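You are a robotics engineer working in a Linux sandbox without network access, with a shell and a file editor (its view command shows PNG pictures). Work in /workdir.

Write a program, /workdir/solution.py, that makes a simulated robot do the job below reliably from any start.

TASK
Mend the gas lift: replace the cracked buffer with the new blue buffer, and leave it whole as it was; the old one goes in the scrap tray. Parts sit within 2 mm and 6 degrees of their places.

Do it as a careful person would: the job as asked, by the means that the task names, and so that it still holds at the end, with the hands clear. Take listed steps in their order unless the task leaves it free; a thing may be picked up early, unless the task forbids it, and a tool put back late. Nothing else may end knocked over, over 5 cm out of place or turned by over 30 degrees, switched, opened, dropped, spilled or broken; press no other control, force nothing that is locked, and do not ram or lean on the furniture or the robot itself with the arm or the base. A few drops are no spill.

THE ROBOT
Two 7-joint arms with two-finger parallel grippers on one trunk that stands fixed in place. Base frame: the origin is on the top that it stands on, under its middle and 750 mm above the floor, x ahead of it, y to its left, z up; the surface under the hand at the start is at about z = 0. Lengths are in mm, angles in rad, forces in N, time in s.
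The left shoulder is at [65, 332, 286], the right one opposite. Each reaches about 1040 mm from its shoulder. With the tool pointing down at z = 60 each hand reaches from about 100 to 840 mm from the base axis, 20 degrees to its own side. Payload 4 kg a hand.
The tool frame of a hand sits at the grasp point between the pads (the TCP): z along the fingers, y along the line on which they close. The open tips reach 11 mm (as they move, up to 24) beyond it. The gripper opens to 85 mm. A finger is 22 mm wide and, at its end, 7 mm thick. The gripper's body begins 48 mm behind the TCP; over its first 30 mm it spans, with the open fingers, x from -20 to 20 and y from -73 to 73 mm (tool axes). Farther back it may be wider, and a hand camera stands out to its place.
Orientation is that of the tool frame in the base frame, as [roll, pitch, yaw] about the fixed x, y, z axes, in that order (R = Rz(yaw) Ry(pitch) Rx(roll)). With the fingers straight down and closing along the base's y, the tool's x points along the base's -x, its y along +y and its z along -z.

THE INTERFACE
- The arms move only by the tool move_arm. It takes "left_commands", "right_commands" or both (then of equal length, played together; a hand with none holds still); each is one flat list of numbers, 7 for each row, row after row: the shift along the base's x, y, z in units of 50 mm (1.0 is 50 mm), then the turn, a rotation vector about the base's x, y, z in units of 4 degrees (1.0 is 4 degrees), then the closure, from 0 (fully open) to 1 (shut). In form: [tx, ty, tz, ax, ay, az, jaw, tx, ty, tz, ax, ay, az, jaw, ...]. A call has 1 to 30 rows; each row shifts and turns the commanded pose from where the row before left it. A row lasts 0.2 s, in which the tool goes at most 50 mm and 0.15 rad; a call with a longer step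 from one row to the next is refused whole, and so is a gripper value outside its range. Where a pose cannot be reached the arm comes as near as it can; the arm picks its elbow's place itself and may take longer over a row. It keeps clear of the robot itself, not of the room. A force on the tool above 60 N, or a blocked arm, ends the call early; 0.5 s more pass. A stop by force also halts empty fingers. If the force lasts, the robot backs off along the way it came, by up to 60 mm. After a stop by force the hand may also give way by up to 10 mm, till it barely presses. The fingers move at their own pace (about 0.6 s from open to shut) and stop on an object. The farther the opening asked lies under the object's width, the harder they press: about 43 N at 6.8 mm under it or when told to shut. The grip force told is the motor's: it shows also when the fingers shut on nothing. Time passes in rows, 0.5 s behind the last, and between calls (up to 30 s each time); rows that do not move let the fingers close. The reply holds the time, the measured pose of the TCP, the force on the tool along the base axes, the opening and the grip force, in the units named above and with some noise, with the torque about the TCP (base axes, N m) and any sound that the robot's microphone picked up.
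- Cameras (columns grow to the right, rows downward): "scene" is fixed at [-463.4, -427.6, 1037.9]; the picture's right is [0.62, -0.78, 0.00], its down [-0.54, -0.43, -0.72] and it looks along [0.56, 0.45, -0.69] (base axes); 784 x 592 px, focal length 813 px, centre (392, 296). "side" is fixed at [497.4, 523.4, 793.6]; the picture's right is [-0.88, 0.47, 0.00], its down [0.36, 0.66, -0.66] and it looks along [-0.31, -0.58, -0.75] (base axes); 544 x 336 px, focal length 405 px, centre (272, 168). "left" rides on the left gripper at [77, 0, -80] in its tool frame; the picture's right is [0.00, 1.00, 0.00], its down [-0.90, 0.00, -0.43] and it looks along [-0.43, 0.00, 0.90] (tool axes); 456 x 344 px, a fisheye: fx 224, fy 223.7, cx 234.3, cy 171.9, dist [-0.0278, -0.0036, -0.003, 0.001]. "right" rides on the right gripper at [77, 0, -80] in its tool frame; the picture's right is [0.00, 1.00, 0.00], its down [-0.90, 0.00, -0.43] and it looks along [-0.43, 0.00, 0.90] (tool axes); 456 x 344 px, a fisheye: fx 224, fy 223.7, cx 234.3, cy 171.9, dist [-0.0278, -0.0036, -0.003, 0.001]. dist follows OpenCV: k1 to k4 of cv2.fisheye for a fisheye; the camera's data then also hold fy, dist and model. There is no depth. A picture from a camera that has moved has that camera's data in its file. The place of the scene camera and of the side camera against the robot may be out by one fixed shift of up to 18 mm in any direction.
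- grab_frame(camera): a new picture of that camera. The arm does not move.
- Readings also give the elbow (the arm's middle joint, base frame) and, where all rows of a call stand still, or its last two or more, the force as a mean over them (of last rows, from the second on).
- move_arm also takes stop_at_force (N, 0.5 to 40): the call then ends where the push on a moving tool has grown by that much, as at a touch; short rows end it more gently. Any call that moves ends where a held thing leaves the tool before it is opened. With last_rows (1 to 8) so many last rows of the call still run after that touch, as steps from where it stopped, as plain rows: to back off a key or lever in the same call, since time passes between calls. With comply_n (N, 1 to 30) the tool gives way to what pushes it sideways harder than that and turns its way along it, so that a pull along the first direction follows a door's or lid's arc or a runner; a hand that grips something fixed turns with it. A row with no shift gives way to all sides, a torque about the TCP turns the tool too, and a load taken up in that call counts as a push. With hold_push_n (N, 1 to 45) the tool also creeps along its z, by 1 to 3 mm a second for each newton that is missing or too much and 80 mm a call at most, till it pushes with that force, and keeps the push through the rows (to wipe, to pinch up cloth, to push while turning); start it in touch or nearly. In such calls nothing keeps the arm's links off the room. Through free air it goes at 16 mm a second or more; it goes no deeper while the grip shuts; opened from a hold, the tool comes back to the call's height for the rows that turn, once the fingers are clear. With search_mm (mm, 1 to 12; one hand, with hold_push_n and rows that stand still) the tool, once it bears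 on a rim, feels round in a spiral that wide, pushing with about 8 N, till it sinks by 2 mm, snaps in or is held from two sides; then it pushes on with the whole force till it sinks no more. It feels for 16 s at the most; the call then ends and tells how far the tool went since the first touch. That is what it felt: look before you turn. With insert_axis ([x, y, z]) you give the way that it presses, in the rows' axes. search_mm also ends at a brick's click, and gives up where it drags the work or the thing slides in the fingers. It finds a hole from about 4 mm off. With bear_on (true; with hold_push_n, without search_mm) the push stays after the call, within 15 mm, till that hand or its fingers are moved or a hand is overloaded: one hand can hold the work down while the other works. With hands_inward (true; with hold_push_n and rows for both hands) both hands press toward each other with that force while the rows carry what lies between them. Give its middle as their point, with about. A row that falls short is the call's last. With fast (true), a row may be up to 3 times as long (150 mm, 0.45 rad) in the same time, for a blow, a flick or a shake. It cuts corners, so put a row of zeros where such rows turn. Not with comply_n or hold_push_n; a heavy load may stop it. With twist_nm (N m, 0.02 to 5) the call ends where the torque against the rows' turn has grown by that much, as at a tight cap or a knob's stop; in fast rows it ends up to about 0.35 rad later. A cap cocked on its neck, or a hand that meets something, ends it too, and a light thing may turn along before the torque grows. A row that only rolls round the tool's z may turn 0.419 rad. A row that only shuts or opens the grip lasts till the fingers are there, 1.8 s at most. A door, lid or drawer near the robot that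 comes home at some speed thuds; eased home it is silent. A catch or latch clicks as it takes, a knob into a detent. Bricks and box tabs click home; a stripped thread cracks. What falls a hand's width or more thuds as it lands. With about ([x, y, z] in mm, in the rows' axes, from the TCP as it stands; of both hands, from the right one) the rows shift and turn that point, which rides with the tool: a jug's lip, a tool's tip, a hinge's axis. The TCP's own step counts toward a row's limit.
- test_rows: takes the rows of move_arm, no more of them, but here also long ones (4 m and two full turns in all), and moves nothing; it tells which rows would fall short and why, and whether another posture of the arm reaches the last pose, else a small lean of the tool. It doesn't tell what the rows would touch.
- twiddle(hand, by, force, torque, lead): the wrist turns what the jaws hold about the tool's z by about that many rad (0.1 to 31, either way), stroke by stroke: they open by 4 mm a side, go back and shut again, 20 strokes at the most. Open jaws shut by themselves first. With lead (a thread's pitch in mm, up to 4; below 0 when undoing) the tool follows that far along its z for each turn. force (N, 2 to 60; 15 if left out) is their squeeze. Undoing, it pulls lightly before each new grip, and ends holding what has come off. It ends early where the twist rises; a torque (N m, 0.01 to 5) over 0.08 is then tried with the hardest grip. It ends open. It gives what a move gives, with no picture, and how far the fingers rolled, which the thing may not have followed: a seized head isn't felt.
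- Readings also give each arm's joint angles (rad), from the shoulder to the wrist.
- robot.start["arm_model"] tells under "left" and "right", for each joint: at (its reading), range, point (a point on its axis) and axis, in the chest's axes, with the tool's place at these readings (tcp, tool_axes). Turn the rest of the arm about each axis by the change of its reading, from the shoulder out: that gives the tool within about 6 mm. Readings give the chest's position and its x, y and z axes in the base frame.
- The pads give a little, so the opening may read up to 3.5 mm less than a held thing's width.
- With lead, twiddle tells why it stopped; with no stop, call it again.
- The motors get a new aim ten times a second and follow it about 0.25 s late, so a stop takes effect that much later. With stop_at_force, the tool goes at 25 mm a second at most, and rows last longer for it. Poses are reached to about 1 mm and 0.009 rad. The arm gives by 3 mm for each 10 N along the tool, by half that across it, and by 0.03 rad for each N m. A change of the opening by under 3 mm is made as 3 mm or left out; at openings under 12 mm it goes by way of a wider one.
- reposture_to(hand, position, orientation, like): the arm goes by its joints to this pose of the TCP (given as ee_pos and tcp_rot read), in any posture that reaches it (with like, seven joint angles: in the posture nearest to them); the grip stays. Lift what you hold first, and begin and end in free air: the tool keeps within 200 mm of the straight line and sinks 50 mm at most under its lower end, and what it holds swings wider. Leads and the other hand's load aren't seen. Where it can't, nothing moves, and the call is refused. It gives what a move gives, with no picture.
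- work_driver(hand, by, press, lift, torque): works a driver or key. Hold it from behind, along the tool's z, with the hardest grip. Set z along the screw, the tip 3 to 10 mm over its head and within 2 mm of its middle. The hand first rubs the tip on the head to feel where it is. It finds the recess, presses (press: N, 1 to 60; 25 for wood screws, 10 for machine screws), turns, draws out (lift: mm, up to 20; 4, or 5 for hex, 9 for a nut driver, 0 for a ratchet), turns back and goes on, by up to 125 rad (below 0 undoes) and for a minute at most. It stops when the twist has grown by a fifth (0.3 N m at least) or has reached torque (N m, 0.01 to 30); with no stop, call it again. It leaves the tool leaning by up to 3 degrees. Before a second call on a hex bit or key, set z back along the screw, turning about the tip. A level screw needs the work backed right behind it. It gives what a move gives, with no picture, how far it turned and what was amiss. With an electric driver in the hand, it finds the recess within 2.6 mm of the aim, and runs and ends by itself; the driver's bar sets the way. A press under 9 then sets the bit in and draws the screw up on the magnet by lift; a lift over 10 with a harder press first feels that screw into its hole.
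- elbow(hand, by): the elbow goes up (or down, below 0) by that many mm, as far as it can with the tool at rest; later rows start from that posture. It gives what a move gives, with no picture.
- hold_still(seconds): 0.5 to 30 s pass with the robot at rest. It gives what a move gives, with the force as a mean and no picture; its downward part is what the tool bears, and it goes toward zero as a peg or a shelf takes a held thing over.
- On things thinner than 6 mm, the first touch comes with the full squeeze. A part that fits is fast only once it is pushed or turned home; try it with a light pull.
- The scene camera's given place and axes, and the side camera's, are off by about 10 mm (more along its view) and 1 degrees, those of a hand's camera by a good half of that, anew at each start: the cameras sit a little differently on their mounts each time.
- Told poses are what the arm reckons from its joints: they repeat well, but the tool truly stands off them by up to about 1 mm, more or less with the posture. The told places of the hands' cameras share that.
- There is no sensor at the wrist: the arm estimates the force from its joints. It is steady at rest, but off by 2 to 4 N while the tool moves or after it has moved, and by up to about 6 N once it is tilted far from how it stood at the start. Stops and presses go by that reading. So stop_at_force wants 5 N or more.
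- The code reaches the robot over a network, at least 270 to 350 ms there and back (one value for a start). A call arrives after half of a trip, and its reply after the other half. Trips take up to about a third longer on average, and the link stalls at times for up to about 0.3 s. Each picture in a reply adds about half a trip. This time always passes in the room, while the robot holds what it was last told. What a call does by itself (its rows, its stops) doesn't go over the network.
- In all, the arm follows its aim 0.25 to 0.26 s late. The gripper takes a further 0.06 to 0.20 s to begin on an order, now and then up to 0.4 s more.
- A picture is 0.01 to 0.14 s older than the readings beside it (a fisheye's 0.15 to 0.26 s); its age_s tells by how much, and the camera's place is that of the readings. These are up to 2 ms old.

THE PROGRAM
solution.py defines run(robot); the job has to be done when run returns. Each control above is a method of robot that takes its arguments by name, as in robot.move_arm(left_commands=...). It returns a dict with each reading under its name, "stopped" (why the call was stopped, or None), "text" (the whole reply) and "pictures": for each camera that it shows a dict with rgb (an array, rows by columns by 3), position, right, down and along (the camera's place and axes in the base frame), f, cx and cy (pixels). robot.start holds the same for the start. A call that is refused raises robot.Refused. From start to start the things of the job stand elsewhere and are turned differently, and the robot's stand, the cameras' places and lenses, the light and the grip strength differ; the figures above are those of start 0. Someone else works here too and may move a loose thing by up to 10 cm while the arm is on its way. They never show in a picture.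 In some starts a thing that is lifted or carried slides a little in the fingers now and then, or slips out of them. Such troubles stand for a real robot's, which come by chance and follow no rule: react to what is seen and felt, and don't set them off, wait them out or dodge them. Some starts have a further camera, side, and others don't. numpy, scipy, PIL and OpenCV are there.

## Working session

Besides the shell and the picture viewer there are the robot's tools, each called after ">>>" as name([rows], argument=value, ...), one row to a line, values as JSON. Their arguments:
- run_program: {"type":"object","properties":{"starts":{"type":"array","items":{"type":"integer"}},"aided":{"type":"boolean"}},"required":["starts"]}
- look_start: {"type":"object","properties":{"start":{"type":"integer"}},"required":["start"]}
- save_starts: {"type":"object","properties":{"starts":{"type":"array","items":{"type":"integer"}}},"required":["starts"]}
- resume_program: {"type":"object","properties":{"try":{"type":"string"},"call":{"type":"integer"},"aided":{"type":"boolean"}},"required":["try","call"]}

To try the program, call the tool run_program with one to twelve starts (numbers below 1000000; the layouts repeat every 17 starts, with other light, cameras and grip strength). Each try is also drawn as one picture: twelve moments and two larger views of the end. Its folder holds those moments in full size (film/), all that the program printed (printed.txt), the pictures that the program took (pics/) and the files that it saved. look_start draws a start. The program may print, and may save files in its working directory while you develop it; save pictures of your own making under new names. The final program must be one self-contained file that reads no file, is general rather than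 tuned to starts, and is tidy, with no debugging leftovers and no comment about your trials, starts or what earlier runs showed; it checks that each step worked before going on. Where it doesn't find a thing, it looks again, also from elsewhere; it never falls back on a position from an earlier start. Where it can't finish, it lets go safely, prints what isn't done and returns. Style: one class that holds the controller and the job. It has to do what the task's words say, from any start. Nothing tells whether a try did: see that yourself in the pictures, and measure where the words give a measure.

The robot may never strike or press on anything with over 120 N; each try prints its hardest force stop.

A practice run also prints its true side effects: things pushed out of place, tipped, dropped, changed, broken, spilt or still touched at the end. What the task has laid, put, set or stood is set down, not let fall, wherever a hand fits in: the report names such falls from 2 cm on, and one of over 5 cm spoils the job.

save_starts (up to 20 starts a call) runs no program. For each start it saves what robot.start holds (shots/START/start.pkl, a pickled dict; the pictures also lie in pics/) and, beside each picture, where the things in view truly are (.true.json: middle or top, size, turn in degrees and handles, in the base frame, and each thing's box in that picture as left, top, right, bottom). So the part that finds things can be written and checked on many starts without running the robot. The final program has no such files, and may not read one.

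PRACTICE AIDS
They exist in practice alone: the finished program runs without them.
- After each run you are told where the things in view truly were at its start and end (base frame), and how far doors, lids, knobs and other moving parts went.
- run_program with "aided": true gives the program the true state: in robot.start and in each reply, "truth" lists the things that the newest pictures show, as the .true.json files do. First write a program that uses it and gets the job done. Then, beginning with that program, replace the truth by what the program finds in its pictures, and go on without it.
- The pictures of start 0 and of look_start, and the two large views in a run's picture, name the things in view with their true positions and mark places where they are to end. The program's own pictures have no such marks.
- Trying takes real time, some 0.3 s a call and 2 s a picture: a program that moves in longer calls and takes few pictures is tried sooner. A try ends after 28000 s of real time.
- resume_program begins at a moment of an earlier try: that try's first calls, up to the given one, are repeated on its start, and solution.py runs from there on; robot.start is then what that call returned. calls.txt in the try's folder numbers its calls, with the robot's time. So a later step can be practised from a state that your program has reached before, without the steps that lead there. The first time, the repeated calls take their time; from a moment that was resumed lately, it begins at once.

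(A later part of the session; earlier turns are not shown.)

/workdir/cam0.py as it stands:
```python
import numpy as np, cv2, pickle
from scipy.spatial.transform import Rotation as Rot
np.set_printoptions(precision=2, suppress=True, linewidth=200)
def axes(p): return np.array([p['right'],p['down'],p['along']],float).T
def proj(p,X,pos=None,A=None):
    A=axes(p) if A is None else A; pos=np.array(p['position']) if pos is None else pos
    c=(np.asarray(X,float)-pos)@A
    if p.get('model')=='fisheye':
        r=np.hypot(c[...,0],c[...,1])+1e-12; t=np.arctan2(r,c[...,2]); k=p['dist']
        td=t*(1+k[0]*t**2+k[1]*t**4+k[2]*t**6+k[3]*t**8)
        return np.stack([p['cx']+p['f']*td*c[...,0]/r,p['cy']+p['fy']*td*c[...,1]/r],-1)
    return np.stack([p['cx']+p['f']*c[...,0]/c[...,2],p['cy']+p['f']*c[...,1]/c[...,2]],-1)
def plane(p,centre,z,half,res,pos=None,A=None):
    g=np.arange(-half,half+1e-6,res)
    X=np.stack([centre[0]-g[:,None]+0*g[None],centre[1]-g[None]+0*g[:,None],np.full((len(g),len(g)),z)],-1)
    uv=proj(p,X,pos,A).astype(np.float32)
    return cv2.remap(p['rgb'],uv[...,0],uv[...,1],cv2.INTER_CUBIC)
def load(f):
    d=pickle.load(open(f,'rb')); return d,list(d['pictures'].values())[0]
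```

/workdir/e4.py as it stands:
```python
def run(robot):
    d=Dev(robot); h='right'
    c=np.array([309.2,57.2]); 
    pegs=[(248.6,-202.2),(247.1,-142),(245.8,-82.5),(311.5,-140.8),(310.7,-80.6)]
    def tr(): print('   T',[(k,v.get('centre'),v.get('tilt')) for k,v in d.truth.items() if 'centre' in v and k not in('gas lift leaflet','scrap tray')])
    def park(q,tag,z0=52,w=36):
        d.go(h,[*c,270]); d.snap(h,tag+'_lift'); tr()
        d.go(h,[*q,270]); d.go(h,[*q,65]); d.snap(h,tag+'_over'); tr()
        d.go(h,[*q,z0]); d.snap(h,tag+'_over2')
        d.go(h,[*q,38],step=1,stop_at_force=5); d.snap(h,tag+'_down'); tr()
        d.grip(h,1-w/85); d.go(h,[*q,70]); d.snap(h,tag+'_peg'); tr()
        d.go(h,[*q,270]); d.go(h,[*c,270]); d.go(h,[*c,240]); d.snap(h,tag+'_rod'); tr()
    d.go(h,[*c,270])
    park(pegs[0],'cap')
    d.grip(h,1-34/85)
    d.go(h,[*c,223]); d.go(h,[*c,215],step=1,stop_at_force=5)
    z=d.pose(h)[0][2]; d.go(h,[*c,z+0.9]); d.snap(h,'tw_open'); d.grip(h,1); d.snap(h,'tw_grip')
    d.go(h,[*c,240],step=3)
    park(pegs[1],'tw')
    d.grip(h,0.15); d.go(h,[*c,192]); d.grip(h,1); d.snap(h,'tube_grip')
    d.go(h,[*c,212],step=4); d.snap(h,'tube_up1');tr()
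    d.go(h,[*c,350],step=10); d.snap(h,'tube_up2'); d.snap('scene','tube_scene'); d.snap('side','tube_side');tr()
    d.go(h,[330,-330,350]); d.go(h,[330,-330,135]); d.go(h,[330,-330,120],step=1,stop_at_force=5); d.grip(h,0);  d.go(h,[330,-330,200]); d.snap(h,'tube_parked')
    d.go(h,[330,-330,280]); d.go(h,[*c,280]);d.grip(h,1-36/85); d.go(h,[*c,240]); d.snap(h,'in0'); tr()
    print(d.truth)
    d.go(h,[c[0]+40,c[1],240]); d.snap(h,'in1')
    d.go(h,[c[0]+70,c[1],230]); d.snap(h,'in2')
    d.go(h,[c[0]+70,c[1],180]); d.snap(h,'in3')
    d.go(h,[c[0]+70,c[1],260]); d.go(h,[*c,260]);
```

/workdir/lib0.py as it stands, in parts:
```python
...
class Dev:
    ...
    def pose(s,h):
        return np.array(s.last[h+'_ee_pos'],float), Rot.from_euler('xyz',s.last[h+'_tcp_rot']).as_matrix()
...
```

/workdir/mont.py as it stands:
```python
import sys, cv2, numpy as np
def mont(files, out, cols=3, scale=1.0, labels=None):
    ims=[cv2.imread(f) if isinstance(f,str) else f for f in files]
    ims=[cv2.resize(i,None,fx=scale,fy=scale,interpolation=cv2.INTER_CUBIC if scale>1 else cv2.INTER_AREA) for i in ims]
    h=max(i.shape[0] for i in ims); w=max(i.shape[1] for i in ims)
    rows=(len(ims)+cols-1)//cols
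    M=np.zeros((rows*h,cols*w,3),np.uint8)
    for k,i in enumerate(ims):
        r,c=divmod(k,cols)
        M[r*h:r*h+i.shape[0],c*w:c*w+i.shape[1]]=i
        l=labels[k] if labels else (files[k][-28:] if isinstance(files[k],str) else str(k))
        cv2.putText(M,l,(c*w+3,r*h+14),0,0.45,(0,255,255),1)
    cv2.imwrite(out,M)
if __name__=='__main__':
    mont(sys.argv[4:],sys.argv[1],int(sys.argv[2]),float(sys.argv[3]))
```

View /workdir/v/m.png

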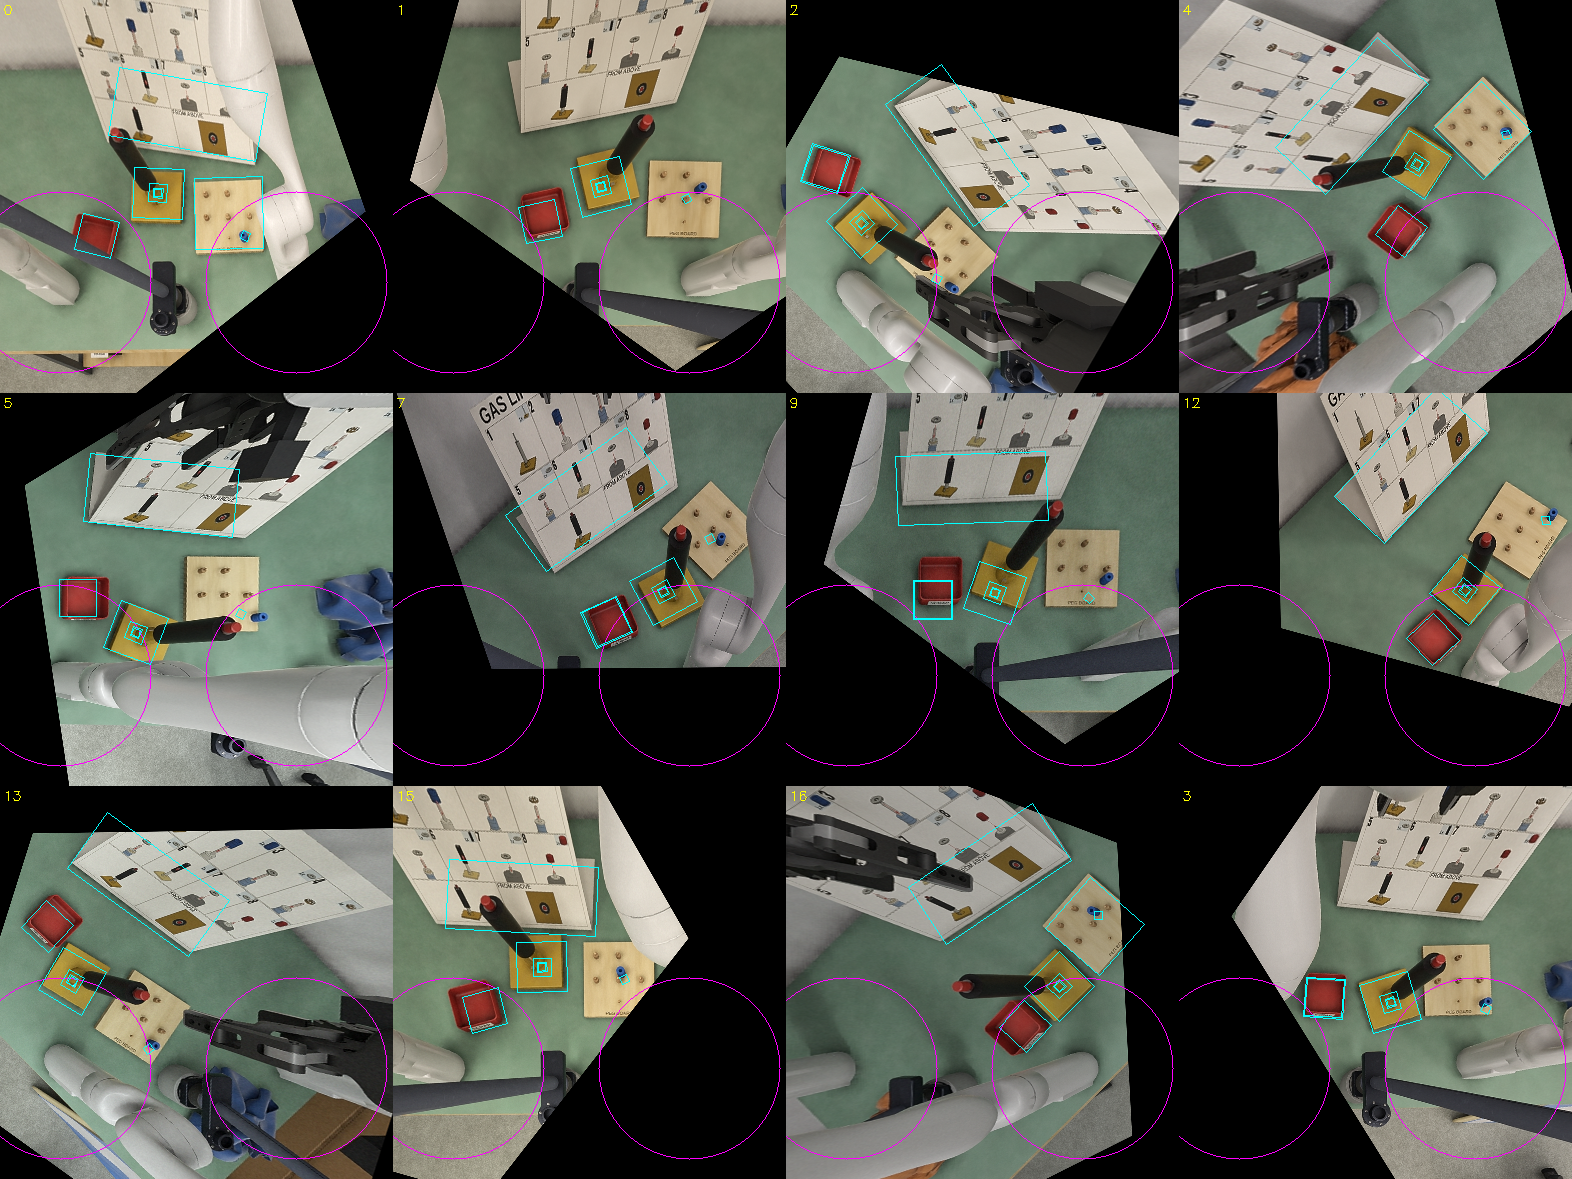

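```bash
cd /workdir && python3 -c "
import pickle,numpy as np
d=pickle.load(open('shots/2/start.pkl','rb'))
print([k for k in d]); m=d['arm_model']
print({k:(v if k not in('left','right') else '...') for k,v in m.items()})
for k,v in m['right'].items():
    if isinstance(v,list) and isinstance(v[0],dict):
        for j in v: print(j)
    else: print(k,v)
print({k:v for k,v in d['pictures']['left'].items() if k!='rgb'})
for s in range(17):
    d=pickle.load(open(f'shots/{s}/start.pkl','rb')); print(s,d['left_ee_pos'],d['left_joint angles'],d['right_ee_pos'],d['right_joint angles'][2::4],d['chest position'])
"; tail -12 runs/015_start2/printed.txt
```

```text
['stopped', 'text', 'time_s', 'left_ee_pos', 'left_tcp_rot', 'left_force', 'left_wrist_torque', 'left_width', 'left_finger_force', 'left_joint angles', 'left_elbow', 'right_ee_pos', 'right_tcp_rot', 'right_force', 'right_wrist_torque', 'right_width', 'right_finger_force', 'right_joint angles', 'right_elbow', 'chest position', 'chest axes', 'pictures', 'arm_model']
{'left': '...', 'right': '...'}
at [0.84806, 0.41103, 0.00227, 0.97791, -0.0014, 1.75423, 2.29773]
range [[-3.05433, 3.05433], [-2.19911, 2.19911], [-3.05433, 3.05433], [0.03491, 2.53073], [-3.05433, 3.05433], [-2.04204, 2.04204], [-3.05433, 3.05433]]
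point [[60.0, -330.0, -128.3], [64.0, -333.6, 0.0], [124.4, -274.7, 192.9], [175.2, -207.5, 385.8], [306.4, -49.8, 423.5], [375.3, 28.3, 442.6], [374.9, 28.3, 275.2]]
axis [[0.0, 0.0, 1.0], [-0.75, 0.6615, 0.0], [-0.2643, -0.2996, -0.9167], [-0.7485, 0.6631, -0.0009], [-0.652, -0.7363, -0.1809], [-0.7487, 0.6629, 0.0005], [0.0013, 0.0008, 1.0]]
slides [False, False, False, False, False, False, False]
tcp [374.8, 28.2, 133.1]
tool_axes [[-1.0, -0.0023, 0.0013], [-0.0023, 1.0, -0.0008], [-0.0013, -0.0008, -1.0]]
{'position': array([230.1, 447.9, 524.8]), 'right': array([ 2.9e-03,  1.0e+00, -8.0e-04]), 'down': array([ 0.9042, -0.0023,  0.4272]), 'along': array([ 0.4272, -0.002 , -0.9042]), 'f': 224.0, 'cx': 234.3, 'cy': 171.9, 'fy': 223.7, 'dist': array([-0.0278, -0.0036, -0.003 ,  0.001 ]), 'model': 'fisheye', 'age_s': 0.237}
0 [305.6, 220.7, 444.3] [1.285, -0.166, 0.702, 1.532, 0.106, 1.733, 2.569] [455.6, -60.1, 369.7] [-0.246, 2.466] [0.2, 0.1, 286.0]
1 [359.0, 111.2, 451.9] [0.487, 0.154, -0.18, 1.229, 0.03, 1.761, 2.484] [302.4, -224.0, 482.5] [0.731, 2.571] [-0.0, -0.0, 285.9]
2 [306.5, 448.0, 444.7] [-0.981, -0.084, -0.463, 1.487, -0.037, 1.733, -2.627] [374.8, 28.1, 418.9] [0.002, 2.299] [0.1, -0.0, 285.8]
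3 [367.1, 81.4, 405.2] [0.712, 0.194, 0.045, 1.326, -0.009, 1.623, 2.473] [295.2, -232.5, 496.7] [0.82, 2.506] [-0.1, 0.1, 286.0]
4 [376.1, -11.1, 458.1] [0.824, 0.403, 0.009, 0.86, -0.003, 1.878, 2.323] [351.3, -414.9, 425.2] [-1.415, -2.569] [0.1, 0.0, 285.8]
5 [354.5, 468.2, 415.4] [-0.22, 0.024, 0.23, 1.489, -0.005, 1.634, -2.691] [374.4, 37.3, 460.7] [0.037, 2.293] [0.1, -0.0, 285.7]
6 [311.3, 338.1, 414.1] [1.508, -0.461, 0.915, 1.672, 0.365, 1.752, 2.562] [459.7, 5.3, 405.4] [-0.016, 2.442] [0.0, -0.1, 285.8]
7 [369.3, -70.9, 369.7] [0.988, 0.475, 0.143, 1.037, -0.065, 1.634, 2.278] [370.8, -562.4, 399.4] [0.4, -2.421] [0.1, -0.0, 285.9]
8 [361.0, 406.1, 418.4] [-0.23, -0.009, 0.023, 1.511, 0.0, 1.639, -2.89] [375.5, 23.8, 450.4] [0.028, 2.309] [0.1, -0.0, 285.8]
9 [361.0, 104.6, 426.2] [0.546, 0.155, -0.115, 1.307, 0.017, 1.679, 2.485] [295.0, -233.3, 454.4] [0.768, 2.492] [0.0, -0.1, 285.7]
10 [455.7, 61.1, 370.2] [0.447, 0.415, -0.25, 1.143, 0.098, 1.593, 2.468] [319.8, -198.1, 478.9] [0.457, 2.651] [-0.2, -0.0, 285.8]
11 [371.9, 60.2, 456.0] [0.714, 0.255, 0.005, 1.084, 0.0, 1.803, 2.433] [327.5, -185.5, 423.1] [-0.007, 2.651] [-0.1, 0.0, 285.7]
12 [459.6, -20.3, 401.0] [0.761, 0.56, 0.101, 0.791, -0.056, 1.791, 2.456] [311.3, -445.1, 447.8] [-0.346, -2.665] [-0.2, -0.1, 285.8]
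13 [338.2, 425.2, 453.8] [-0.337, -0.037, -0.002, 1.424, 0.0, 1.754, -2.806] [376.0, 20.4, 418.2] [0.051, 2.321] [-0.2, -0.1, 285.7]
14 [368.7, 75.1, 428.9] [0.543, 0.222, -0.197, 1.22, 0.044, 1.703, 2.412] [322.4, -194.7, 430.5] [0.031, 2.665] [0.0, -0.3, 285.8]
15 [371.5, 397.0, 413.3] [-0.138, 0.007, 0.08, 1.511, 0.0, 1.621, -2.923] [376.9, -5.9, 450.0] [0.019, 2.349] [0.0, 0.0, 285.8]
16 [459.8, -3.3, 370.2] [0.651, 0.518, -0.084, 0.965, 0.042, 1.66, 2.421] [413.3, -470.6, 402.4] [0.803, -2.608] [-0.1, -0.0, 285.8]
right [0, 0, 0] (0, 0, 2) {'stopped': None, 'text': 'right hand would fall short: row 1 (row 1: joint 6, 7 at its end (1 is at the shoulder); short by 3.0 mm and 0.593 rad; another posture of the arm reaches the last pose)', 'right hand would fall short': 'row 1 (row 1: joint 6, 7 at its end (1 is at the shoulder); short by 3.0 mm and 0.593 rad; another posture of the arm reaches the last pose)'}
left [-156.5 -318.  -401.7] (0, 0, 0) {'stopped': None, 'text': 'left hand would fall short: row 1 (row 1: joint 4 at its end (1 is at the shoulder); short by 98.0 mm and 0.0 rad; no clear posture reaches the last pose from here; it does with the tool turned by [0.0, 0.262, 0.0] rad about the base axes)', 'left hand would fall short': 'row 1 (row 1: joint 4 at its end (1 is at the shoulder); short by 98.0 mm and 0.0 rad; no clear posture reaches the last pose from here; it does with the tool turned by [0.0, 0.262, 0.0] rad about the base axes)'}
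left 0 [-0.981, -0.084, -0.463, 1.487, -0.037, 1.733, -2.627] [5.76, -0.349]
left -1 [-0.881, -0.084, -0.375, 1.491, -0.031, 1.73, -1.635] [4.712, -1.396]
left -2 [-0.787, -0.086, -0.295, 1.494, -0.024, 1.728, -0.654] [3.665, -2.443]
left -3 [-0.696, -0.082, -0.216, 1.496, -0.017, 1.731, 0.335] [2.618, -3.491]
left -4 [-0.607, -0.084, -0.14, 1.497, -0.01, 1.73, 1.326] [1.745, -4.363]
right 0 [0.848, 0.41, 0.002, 0.977, -0.002, 1.754, 2.299] [5.76, -0.873]
right -1 [0.937, 0.405, 0.162, 0.99, -0.066, 1.749, 1.339] [4.887, -1.92]
right -2 [1.051, 0.414, 0.37, 0.991, -0.145, 1.761, 0.403] [3.84, -2.793]
right -3 [1.164, 0.431, 0.583, 0.993, -0.234, 1.775, -0.534] [2.967, -3.84]
right -4 [1.269, 0.459, 0.801, 0.998, -0.333, 1.798, -1.457] [1.92, -4.887]
```

```bash
cd /workdir && for s in 0 1 4 6 9 10 17 18; do echo == $s; head -4 runs/008_start$s/printed.txt | cut -c1-260; done; sed -n 8,40p runs/008_start17/calls.txt | cut -c1-150; ls runs/008_start17 runs/008_start17/film
```

```text
== 0
pull [(-10.1, 225.1), (-13.4, 225.1), (1.8, 233.5)] ['heard: pop']
parked right t 23.5 [245.1, -81.8, 44.2] [3.14, 0.002, 3.137] F [2.6, -0.5, 0.6] w 19.9 42.9 ['stopped in row 10 (right hand): the force on the tool changed by as much as was asked; the commanded pose now ']
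washer right t 31.9 [309.3, 53.8, 223.2] [3.133, 0.004, 3.138] F [-0.4, -6.6, 7.1] w 14.8 42.8 []
parked right t 38.5 [311.7, -53.9, 219.3] [3.109, 0.01, -3.141] F [1.3, -1.9, 2.8] w 0.0 34.4 ['stops so far: 2, the hardest at 99 N', 'stopped in row 3 (right hand): the force on the tool changed by as much as was asked; the commanded pose now l']
== 1
pull [(-12.8, 224.7), (-16.3, 224.7), (0.2, 230.3)] ['heard: pop']
parked right t 25.7 [268.2, -224.8, 43.8] [-3.138, -0.004, 3.142] F [-1.1, -1.6, 2.9] w 19.3 37.2 ['stopped in row 10 (right hand): the force on the tool changed by as much as was asked; the commanded pose now ']
washer right t 34.8 [327.8, -78.5, 223.4] [3.138, 0.002, -3.141] F [-1.7, 3.2, 7.7] w 15.1 36.7 []
parked right t 42.4 [331.0, -226.6, 48.6] [-3.14, -0.002, -3.141] F [0.6, -1.4, -0.2] w 0.0 29.7 ['stopped in row 7 (right hand): the force on the tool changed by as much as was asked; the commanded pose now l']
== 4
pull [(-5.9, 225.4), (-9.2, 225.4), (0.2, 230.3)] ['heard: pop']
parked right t 23.2 [437.2, -311.1, 44.5] [3.14, -0.002, -3.14] F [0.7, -0.2, 0.7] w 20.0 50.1 ['stopped in row 10 (right hand): the force on the tool changed by as much as was asked; the commanded pose now ']
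washer right t 30.8 [388.5, -166.5, 218.5] [3.14, -0.002, -3.14] F [-0.8, -0.6, 0.1] w 26.0 49.9 []
parked right t 41.0 [483.7, -265.1, 40.8] [3.14, -0.002, -3.14] F [0.5, 1.1, 2.5] w 26.0 49.9 ['stopped in row 13 (right hand): the force on the tool changed by as much as was asked; the commanded pose now ']
== 6
pull [(-3.7, 224.8), (-6.9, 224.8), (0.9, 232.0)] ['heard: pop']
parked right t 22.9 [311.6, -28.7, 44.0] [-3.14, -0.002, 3.138] F [0.5, 0.8, 0.0] w 19.4 44.1 ['stopped in row 11 (right hand): the force on the tool changed by as much as was asked; the commanded pose now ']
washer right t 36.7 [319.7, 112.3, 222.2] [3.131, 0.003, 3.139] F [-2.3, 3.4, 6.3] w 15.5 43.8 []
parked right t 44.7 [376.0, -30.7, 48.7] [-3.141, 0.0, 3.14] F [-3.6, -0.4, 1.0] w 0.0 35.8 ['stopped in row 8 (right hand): the force on the tool changed by as much as was asked; the commanded pose now l']
== 9
pull [(-8.5, 225.4), (-11.0, 225.4), (0.4, 233.3)] ['heard: pop']
parked right t 27.1 [305.2, -233.1, 44.3] [3.138, 0.0, 3.14] F [-0.1, -0.1, 0.0] w 19.6 37.7 ['stopped in row 10 (right hand): the force on the tool changed by as much as was asked; the commanded pose now ']
washer right t 36.7 [290.4, -84.9, 218.8] [3.14, 0.002, 3.14] F [-0.8, -0.8, 0.8] w 25.6 37.3 []
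parked right t 45.7 [370.6, -233.6, 41.2] [3.14, 0.002, 3.14] F [0.3, -0.3, 2.0] w 25.6 37.9 ['stopped in row 13 (right hand): the force on the tool changed by as much as was asked; the commanded pose now ']
== 10
pull [(-3.1, 225.4), (-6.5, 225.4), (-0.4, 227.7)] ['heard: pop']
parked right t 23.9 [289.5, -229.1, 44.4] [-3.14, 0.0, -3.141] F [2.5, 0.2, -2.0] w 19.7 44.2 ['stopped in row 10 (right hand): the force on the tool changed by as much as was asked; the commanded pose now ']
washer right t 32.2 [227.4, -86.3, 219.3] [3.138, 0.003, -3.142] F [-0.3, 5.6, -1.3] w 25.5 43.7 []
parked right t 39.9 [354.4, -230.3, 48.7] [-3.14, 0.0, 3.14] F [2.3, 1.4, -0.5] w 0.0 33.3 ['stopped in row 6 (right hand): the force on the tool changed by as much as was asked; the commanded pose now l']
== 17
pull [(-19.9, 225.6), (-20.3, 225.8), (-0.4, 238.6)] ['heard: pop']
parked right t 29.8 [245.9, -81.6, 43.9] [3.141, -0.003, 3.138] F [0.6, 2.9, 1.2] w 20.0 43.0 ['stopped in row 10 (right hand): the force on the tool changed by as much as was asked; the commanded pose now ']
washer right t 36.9 [308.8, 56.8, 219.2] [3.141, -0.003, 3.138] F [0.8, 3.8, 0.8] w 26.0 43.0 []
parked right t 45.7 [310.6, -81.4, 41.0] [-3.14, -0.003, 3.138] F [0.6, 1.5, -0.9] w 26.0 43.0 ['stopped in row 14 (right hand): the force on the tool changed by as much as was asked; the commanded pose now ']
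== 18
pull [(-10.5, 225.6), (-13.6, 225.6), (-1.6, 232.4)] ['heard: pop']
parked right t 25.7 [266.5, -226.2, 44.1] [3.141, 0.0, 3.14] F [0.3, 0.0, 1.2] w 19.2 44.0 ['stopped in row 10 (right hand): the force on the tool changed by as much as was asked; the commanded pose now ']
washer right t 33.0 [326.5, -82.0, 218.7] [-3.14, 0.0, 3.14] F [-0.5, -1.0, 0.0] w 25.2 44.2 []
parked right t 41.4 [330.9, -226.9, 40.9] [-3.142, 0.0, 3.142] F [-1.1, -0.8, 0.4] w 25.2 43.5 ['stopped in row 12 (right hand): the force on the tool changed by as much as was asked; the commanded pose now ']
8 10.7 s move_arm
9 11.7 s move_arm
10 12.7 s move_arm
11 13.7 s move_arm
12 14.7 s move_arm
13 15.8 s move_arm
14 16.8 s move_arm
15 17.8 s move_arm
16 18.8 s move_arm
17 19.9 s move_arm
18 20.8 s move_arm
19 21.9 s move_arm
20 23.1 s move_arm
21 24.9 s move_arm
22 26.8 s move_arm
23 29.8 s move_arm
24 31.0 s move_arm
25 33.0 s move_arm
26 34.7 s move_arm
27 35.7 s move_arm
28 36.9 s move_arm
29 38.5 s move_arm
30 40.3 s move_arm
31 42.1 s move_arm
32 45.7 s move_arm
33 46.9 s move_arm
34 48.9 s move_arm
35 50.7 s move_arm
36 51.9 s move_arm
37 53.1 s move_arm
38 55.0 s move_arm
39 57.6 s move_arm
40 59.0 s hold_still
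runs/008_start17:
a.pkl
a.png
b.pkl
b.png
calls.txt
film
film.png
pics
printed.txt
s.pkl
s.png
solution.py

runs/008_start17/film:
00_0s.png
01_17s.png
02_30s.png
03_49s.png
04_66s.png
05_76s.png
06_92s.png
07_103s.png
08_125s.png
09_151s.png
10_168s.png
11_186s.png
```

```bash
cd /workdir
cat > vis.py <<'E'
from types import SimpleNamespace
import cv2
import numpy as np
from scipy.optimize import least_squares
from scipy.spatial.transform import Rotation
UP = np.array([0., 0., 1.])
def heading(angle):
    return np.stack([np.cos(angle), np.sin(angle)], -1)
def spin(angle):
    return np.array([[np.cos(angle), -np.sin(angle)], [np.sin(angle), np.cos(angle)]])
def at_height(xy, z):
    xy = np.asarray(xy, float)
    return np.concatenate([xy, np.broadcast_to(z, xy.shape[:-1])[..., None]], -1)
def camera(view, mount):
    axes = np.array([view['right'], view['down'], view['along']], float).T
    return view['position'] + axes @ mount[:3], axes @ Rotation.from_rotvec(mount[3:6]).as_matrix()
def project(view, points, mount):
    eye, axes = camera(view, mount)
    local = (points - eye) @ axes
    radius = np.hypot(local[..., 0], local[..., 1]) + 1e-9
    angle = np.minimum(np.arctan2(radius, local[..., 2]), 1.4)
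    if view.get('model') == 'fisheye':
        spread = angle * np.polyval([*view['dist'][::-1], 1], angle ** 2)
    else:
        spread = np.tan(angle)
    focal = np.array([view['f'], view.get('fy', view['f'])])
    if len(mount)>6: focal=focal*(1+mount[6]); return [view['cx']+mount[7], view['cy']+mount[8]] + focal * local[..., :2] * (spread / radius)[..., None]
    return [view['cx'], view['cy']] + focal * local[..., :2] * (spread / radius)[..., None]
def sample(image, pixels, how=cv2.INTER_CUBIC):
    pixels = pixels.astype(np.float32)
    return cv2.remap(image, pixels[..., 0], pixels[..., 1], how)
def rim(shape, pose):
    if len(shape) == 1:
        outward = heading(np.linspace(0, 2 * np.pi, 60, endpoint=False))
        return pose[:2] + shape[0] * outward, outward
    along = np.linspace(-.92, .92, 24)[:, None]
    sides = [(side, side @ spin(np.pi / 2)) for side in heading(np.arange(4) * np.pi / 2)]
    points = np.concatenate([(side + along * across) * shape for side, across in sides])
    outward = np.repeat([side for side, _ in sides], len(along), 0)
    return pose[:2] + points @ spin(pose[2]).T, outward @ spin(pose[2]).T
def silhouette(view, mount, shape, pose, bottom, top):
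    points, outward = rim(shape, pose)
    facing = ((camera(view, mount)[0][:2] - points) * outward).sum(1) > 0
    return trace(view, mount, at_height(points, np.where(facing, bottom, top)), at_height(outward, 0))
def trace(view, mount, points, outward):
    pixels, ahead = project(view, np.array([points, points + .1 * np.cross(UP, outward)]), mount)
    normals = (ahead - pixels)[..., ::-1] * [-1, 1]
    return pixels, normals / np.linalg.norm(normals, axis=-1, keepdims=True)
def edges(field, pixels, normals, reach):
    steps = np.arange(-reach - 1, reach + 1.01, .25)
    profile = sample(field, pixels[:, None] + steps[:, None] * normals[:, None])
    fall = profile[:, :-8] - profile[:, 8:]
    best = fall.argmax(1)
    strength = fall.max(1)
    weight = np.maximum(fall - .6 * strength[:, None], 0) * (abs(np.arange(fall.shape[1]) - best[:, None]) <= 6)
    offset = weight @ steps[4:-4] / (weight.sum(1) + 1e-9)
    height, width = field.shape
    inside = (pixels > 4).all(1) & (pixels < [width - 5, height - 5]).all(1) & (np.linalg.norm(pixels - [width / 2, height / 2], axis=1) < .46 * width)
    return pixels + offset[:, None] * normals, inside & (strength > max(12, .4 * np.percentile(strength, 80))), inside
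def fit(fields, outlines, guess, spread, reaches):
    guess, spread = np.array(guess, float), np.array(spread, float)
    step = np.zeros(len(guess))
    for reach in reaches:
        traced = outlines(guess + step * spread)
        found = [edges(field, *line, reach) for field, line in zip(fields, traced)]
        targets, good, inside = (np.concatenate(part) for part in zip(*found))
        normals = np.concatenate([line[1] for line in traced])
        def misses(step):
            pixels = np.concatenate([line[0] for line in outlines(guess + step * spread)])
            return np.concatenate([((pixels - targets) * normals).sum(1)[good], .3*step])
        result = least_squares(misses, step, loss='cauchy', f_scale=max(.4, reach / 8), max_nfev=12)
        step = result.x
    m=result.fun[:good.sum()]
    return guess + step * spread, (abs(m) < 1).sum() / max(inside.sum(), len(inside)/3), np.median(abs(m))
def tint(view, weights):
    return cv2.GaussianBlur(view['rgb'].astype(np.float32) @ np.float32(weights), (0, 0), .6)
E
cat > t5.py <<'E'
from vis import *
from cam0 import load
from mont import mont
import time
np.set_printoptions(precision=2, suppress=True, linewidth=200)
F=['003_start0/a0','003_start0/a1','003_start0/b0','003_start0/b1','005_start0/a0','005_start0/a1','005_start0/a2']
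V=[load(f'runs/{f}.pkl')[1] for f in F]
for f in F: d=load(f'runs/{f}.pkl')[0]; print(f,d['right_ee_pos'],d['right_tcp_rot'])
def models(p,v,k):
    m=p[:6] if len(p)==14 else np.r_[p[:6],p[14:]]
    return {'plate':lambda:silhouette(v,m,(70,70),p[6:9],0,10),'board':lambda:silhouette(v,m,(95,100),p[9:12],0,9),'cap':lambda:silhouette(v,m,(10,),p[12:14],199,213)}[k]()
W={'plate':(1,0,-1),'board':(1,-.7,-.3),'cap':(1,-1,0)}
S=[(v,k) for i,v in enumerate(V) for k in W if not(i in(2,3) and k!='board')]
fields=[tint(v,W[k]) for v,k in S]
for extra in (0,1):
  t=time.time()
  p,q,m=fit(fields,lambda p:[models(p,v,k) for v,k in S],[0]*6+[309,57,np.radians(-92),253,-142,np.radians(-89),309,57]+[0]*3*extra,[6]*3+[.012]*3+[10,10,.1]*2+[10,10]+[.01,2,2]*extra,(20,12,6,3,2))
  print(p[:3],p[3:6]*1000,p[6:14],p[14:]*[100,1,1] if extra else '',q,m,time.time()-t)
ims=[]
for v in V[:6]:
    im=cv2.resize(v['rgb'][...,::-1],None,fx=2,fy=2,interpolation=cv2.INTER_CUBIC)
    for k in W:
        uv,n=models(p,v,k)
        for a,b in zip(uv,n): cv2.line(im,tuple(((a+.5)*2-.5).round().astype(int)),tuple(((a+b*2+.5)*2-.5).round().astype(int)),(255,0,255),1)
    ims.append(im)
mont(ims[:4],'v/m.png',2,.9)
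E
python3 t5.py
```

```text
003_start0/a0 [308.7, 57.2, 299.5] [-3.138, -0.002, 3.14]
003_start0/a1 [309.5, 57.0, 240.2] [3.138, 0.005, -3.138]
003_start0/b0 [252.2, -141.4, 120.5] [-3.135, 0.002, -3.136]
003_start0/b1 [254.0, -141.5, 54.3] [-3.14, -0.005, 3.136]
005_start0/a0 [309.3, 57.3, 224.7] [-3.14, 0.002, 3.14]
005_start0/a1 [309.4, 57.6, 225.4] [-3.14, 0.002, 3.14]
005_start0/a2 [309.0, 57.1, 269.3] [-3.14, 0.002, 3.14]
[-10.17 -12.64   2.47] [-5.35  0.17 -4.81] [ 291.96   53.27   -1.61  235.88 -146.53   -1.55  291.93   53.5 ]  0.8284923928077456 0.187234545428835 1.524702548980713
[ -7.89 -11.76   2.73] [-3.96  8.66 -3.38] [ 293.05   55.46   -1.61  236.9  -144.4    -1.55  292.95   55.72] [ 0.08  1.99 -0.35] 0.8284923928077456 0.18761037486070628 2.0765810012817383
```

View /workdir/v/m.png

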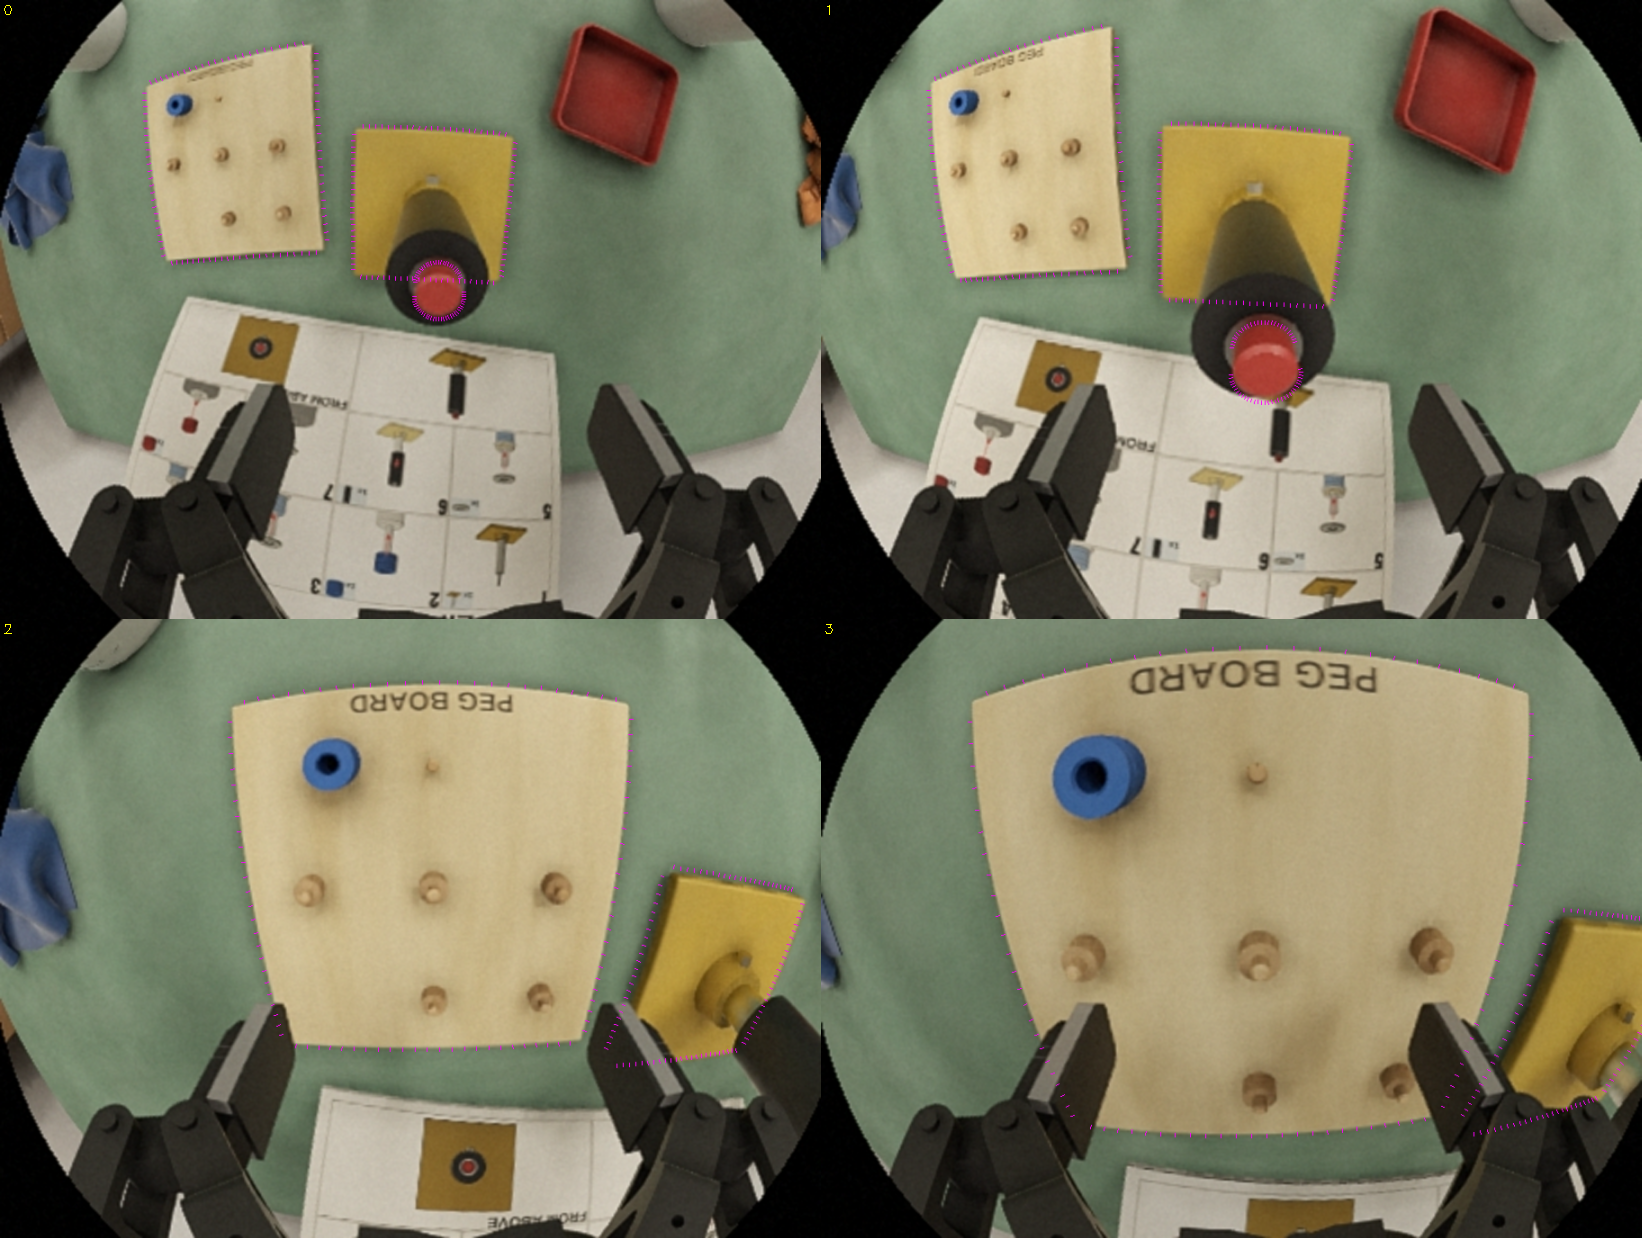

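```bash
cd /workdir && cat >> vis.py <<'E'
def ring_lines(view, mount, centre, radius, height, bore):
    outward = at_height(heading(np.linspace(0, 2 * np.pi, 48, endpoint=False)), 0)
    facing = outward @ (camera(view, mount)[0] - centre) > radius
    top = UP * height
    parts = [(radius * outward + top, outward), (radius * outward[facing], outward[facing])]
    if bore:
        parts.append((bore * outward[::2] + top, outward[::2]))
    return [np.concatenate(part) for part in zip(*parts)]
def match(view, mount, centres, points, outward):
    image = cv2.GaussianBlur(view['rgb'].astype(np.float32), (0, 0), .5)
    normals = trace(view, mount, centres.mean(0) + points, outward)[1]
    pixels = project(view, centres[:, None] + points, mount)
    across, along = (np.linalg.norm(sample(image, pixels + way) - sample(image, pixels - way), axis=-1) for way in (.7 * normals, .7 * normals[:, ::-1] * [-1, 1]))
    return ((across - along) / (across + along + 20)).mean(1)
def search(view,mount,centre,geom,span,step):
    g=np.arange(-span,span+1e-6,step); C=centre+at_height(np.stack(np.meshgrid(g,g,indexing='ij'),-1).reshape(-1,2),0)
    s=match(view,mount,C,*ring_lines(view,mount,centre,*geom)); return C[s.argmax()],s.max(),s.reshape(len(g),-1)
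E
cat > t6.py <<'E'
exec(open('t5.py').read().split('for extra')[0].replace('for f in F: d=','#'))
p,q,m=fit(fields,lambda p:[models(p,v,k) for v,k in S],[0]*6+[309,57,np.radians(-92),253,-142,np.radians(-89),309.2,57.2],[6]*3+[.012]*3+[10,10,.1]*2+[.01,.01],(20,12,6,3,2))
print(p); M=p[:6]; ims=[]
for f,c,geom in [('tw_open',(309,57,196),(13,2,5)),('tw_grip',(309,57,196),(13,2,5)),('tw_lift',None,(13,2,5)),('tw_over',None,(13,2,5)),('tw_over2',None,(13,2,5)),('tw_down',None,(13,2,5)),('cap_rod',(309,57,196),(13,2,5)),('in0',(309,57,182),(11,6,0)),('in1',(309,57,182),(11,6,0)),('tw_rod',(309,57,162),(25,30,0)),('tube_up1',-30,(25,30,0)),('tube_up2',-30,(25,30,0))]:
    d,v=load(f'runs/006_start0/{f}.pkl'); P=np.array(d['right_ee_pos'])
    c=P-[0,0,20] if c is None else P+[0,0,c] if np.isscalar(c) else np.array(c,float)
    b,s,m=search(v,M,c,geom,5,.25); print(f,b,b-P,round(s,2))
    im=cv2.resize(v['rgb'][...,::-1],None,fx=4,fy=4,interpolation=cv2.INTER_CUBIC)
    uv=project(v,b+ring_lines(v,M,b,*geom)[0],M)
    for a in uv: cv2.circle(im,tuple(((a+.5)*4-.5).round().astype(int)),1,(255,0,255),-1)
    x,y=(uv.mean(0)*4).astype(int); im=im[max(y-200,0):y+200,x-200:x+200].copy(); im[:82,:82]=cv2.resize(np.clip(m/s*255,0,255).astype(np.uint8),(82,82))[...,None]; ims.append(im)
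mont(ims,'v/m.png',4,1,[' ']*12)
E
python3 t6.py
```

```text
[  -6.47    2.93    9.89   -0.01    0.     -0.    309.22   57.     -1.61  253.14 -142.81   -1.55  309.2    57.2 ]
tw_open [309.25  57.25 196.  ] [ -0.25   0.55 -21.3 ] 0.6
tw_grip [309.5  56.5 196. ] [  0.   -0.3 -22.3] 0.54
tw_lift [307.4   56.85 250.  ] [ -1.5   -0.75 -20.  ] 0.38
tw_over [ 246.45 -142.25   44.9 ] [ -0.75  -0.75 -20.  ] 0.35
tw_over2 [ 245.5  -142.15   31.6 ] [ -2.    -0.25 -20.  ] 0.39
tw_down [ 246.2  -142.55   25.9 ] [ -1.5   -0.75 -20.  ] 0.38
cap_rod [309.5  57.  196. ] [  0.3  -0.5 -44.2] 0.62
in0 [309.5   56.75 182.  ] [  0.6   -0.15 -56.8 ] 0.28
in1 [305.5  56.5 182. ] [-43.7  -1.1 -57.8] 0.36
tw_rod [309.5   57.25 162.  ] [  0.8    0.25 -77.9 ] 0.44
tube_up1 [310.05  56.8  182.1 ] [  1.25   0.   -30.  ] 0.34
tube_up2 [309.15  57.5  321.1 ] [  0.75   0.   -30.  ] 0.31
```

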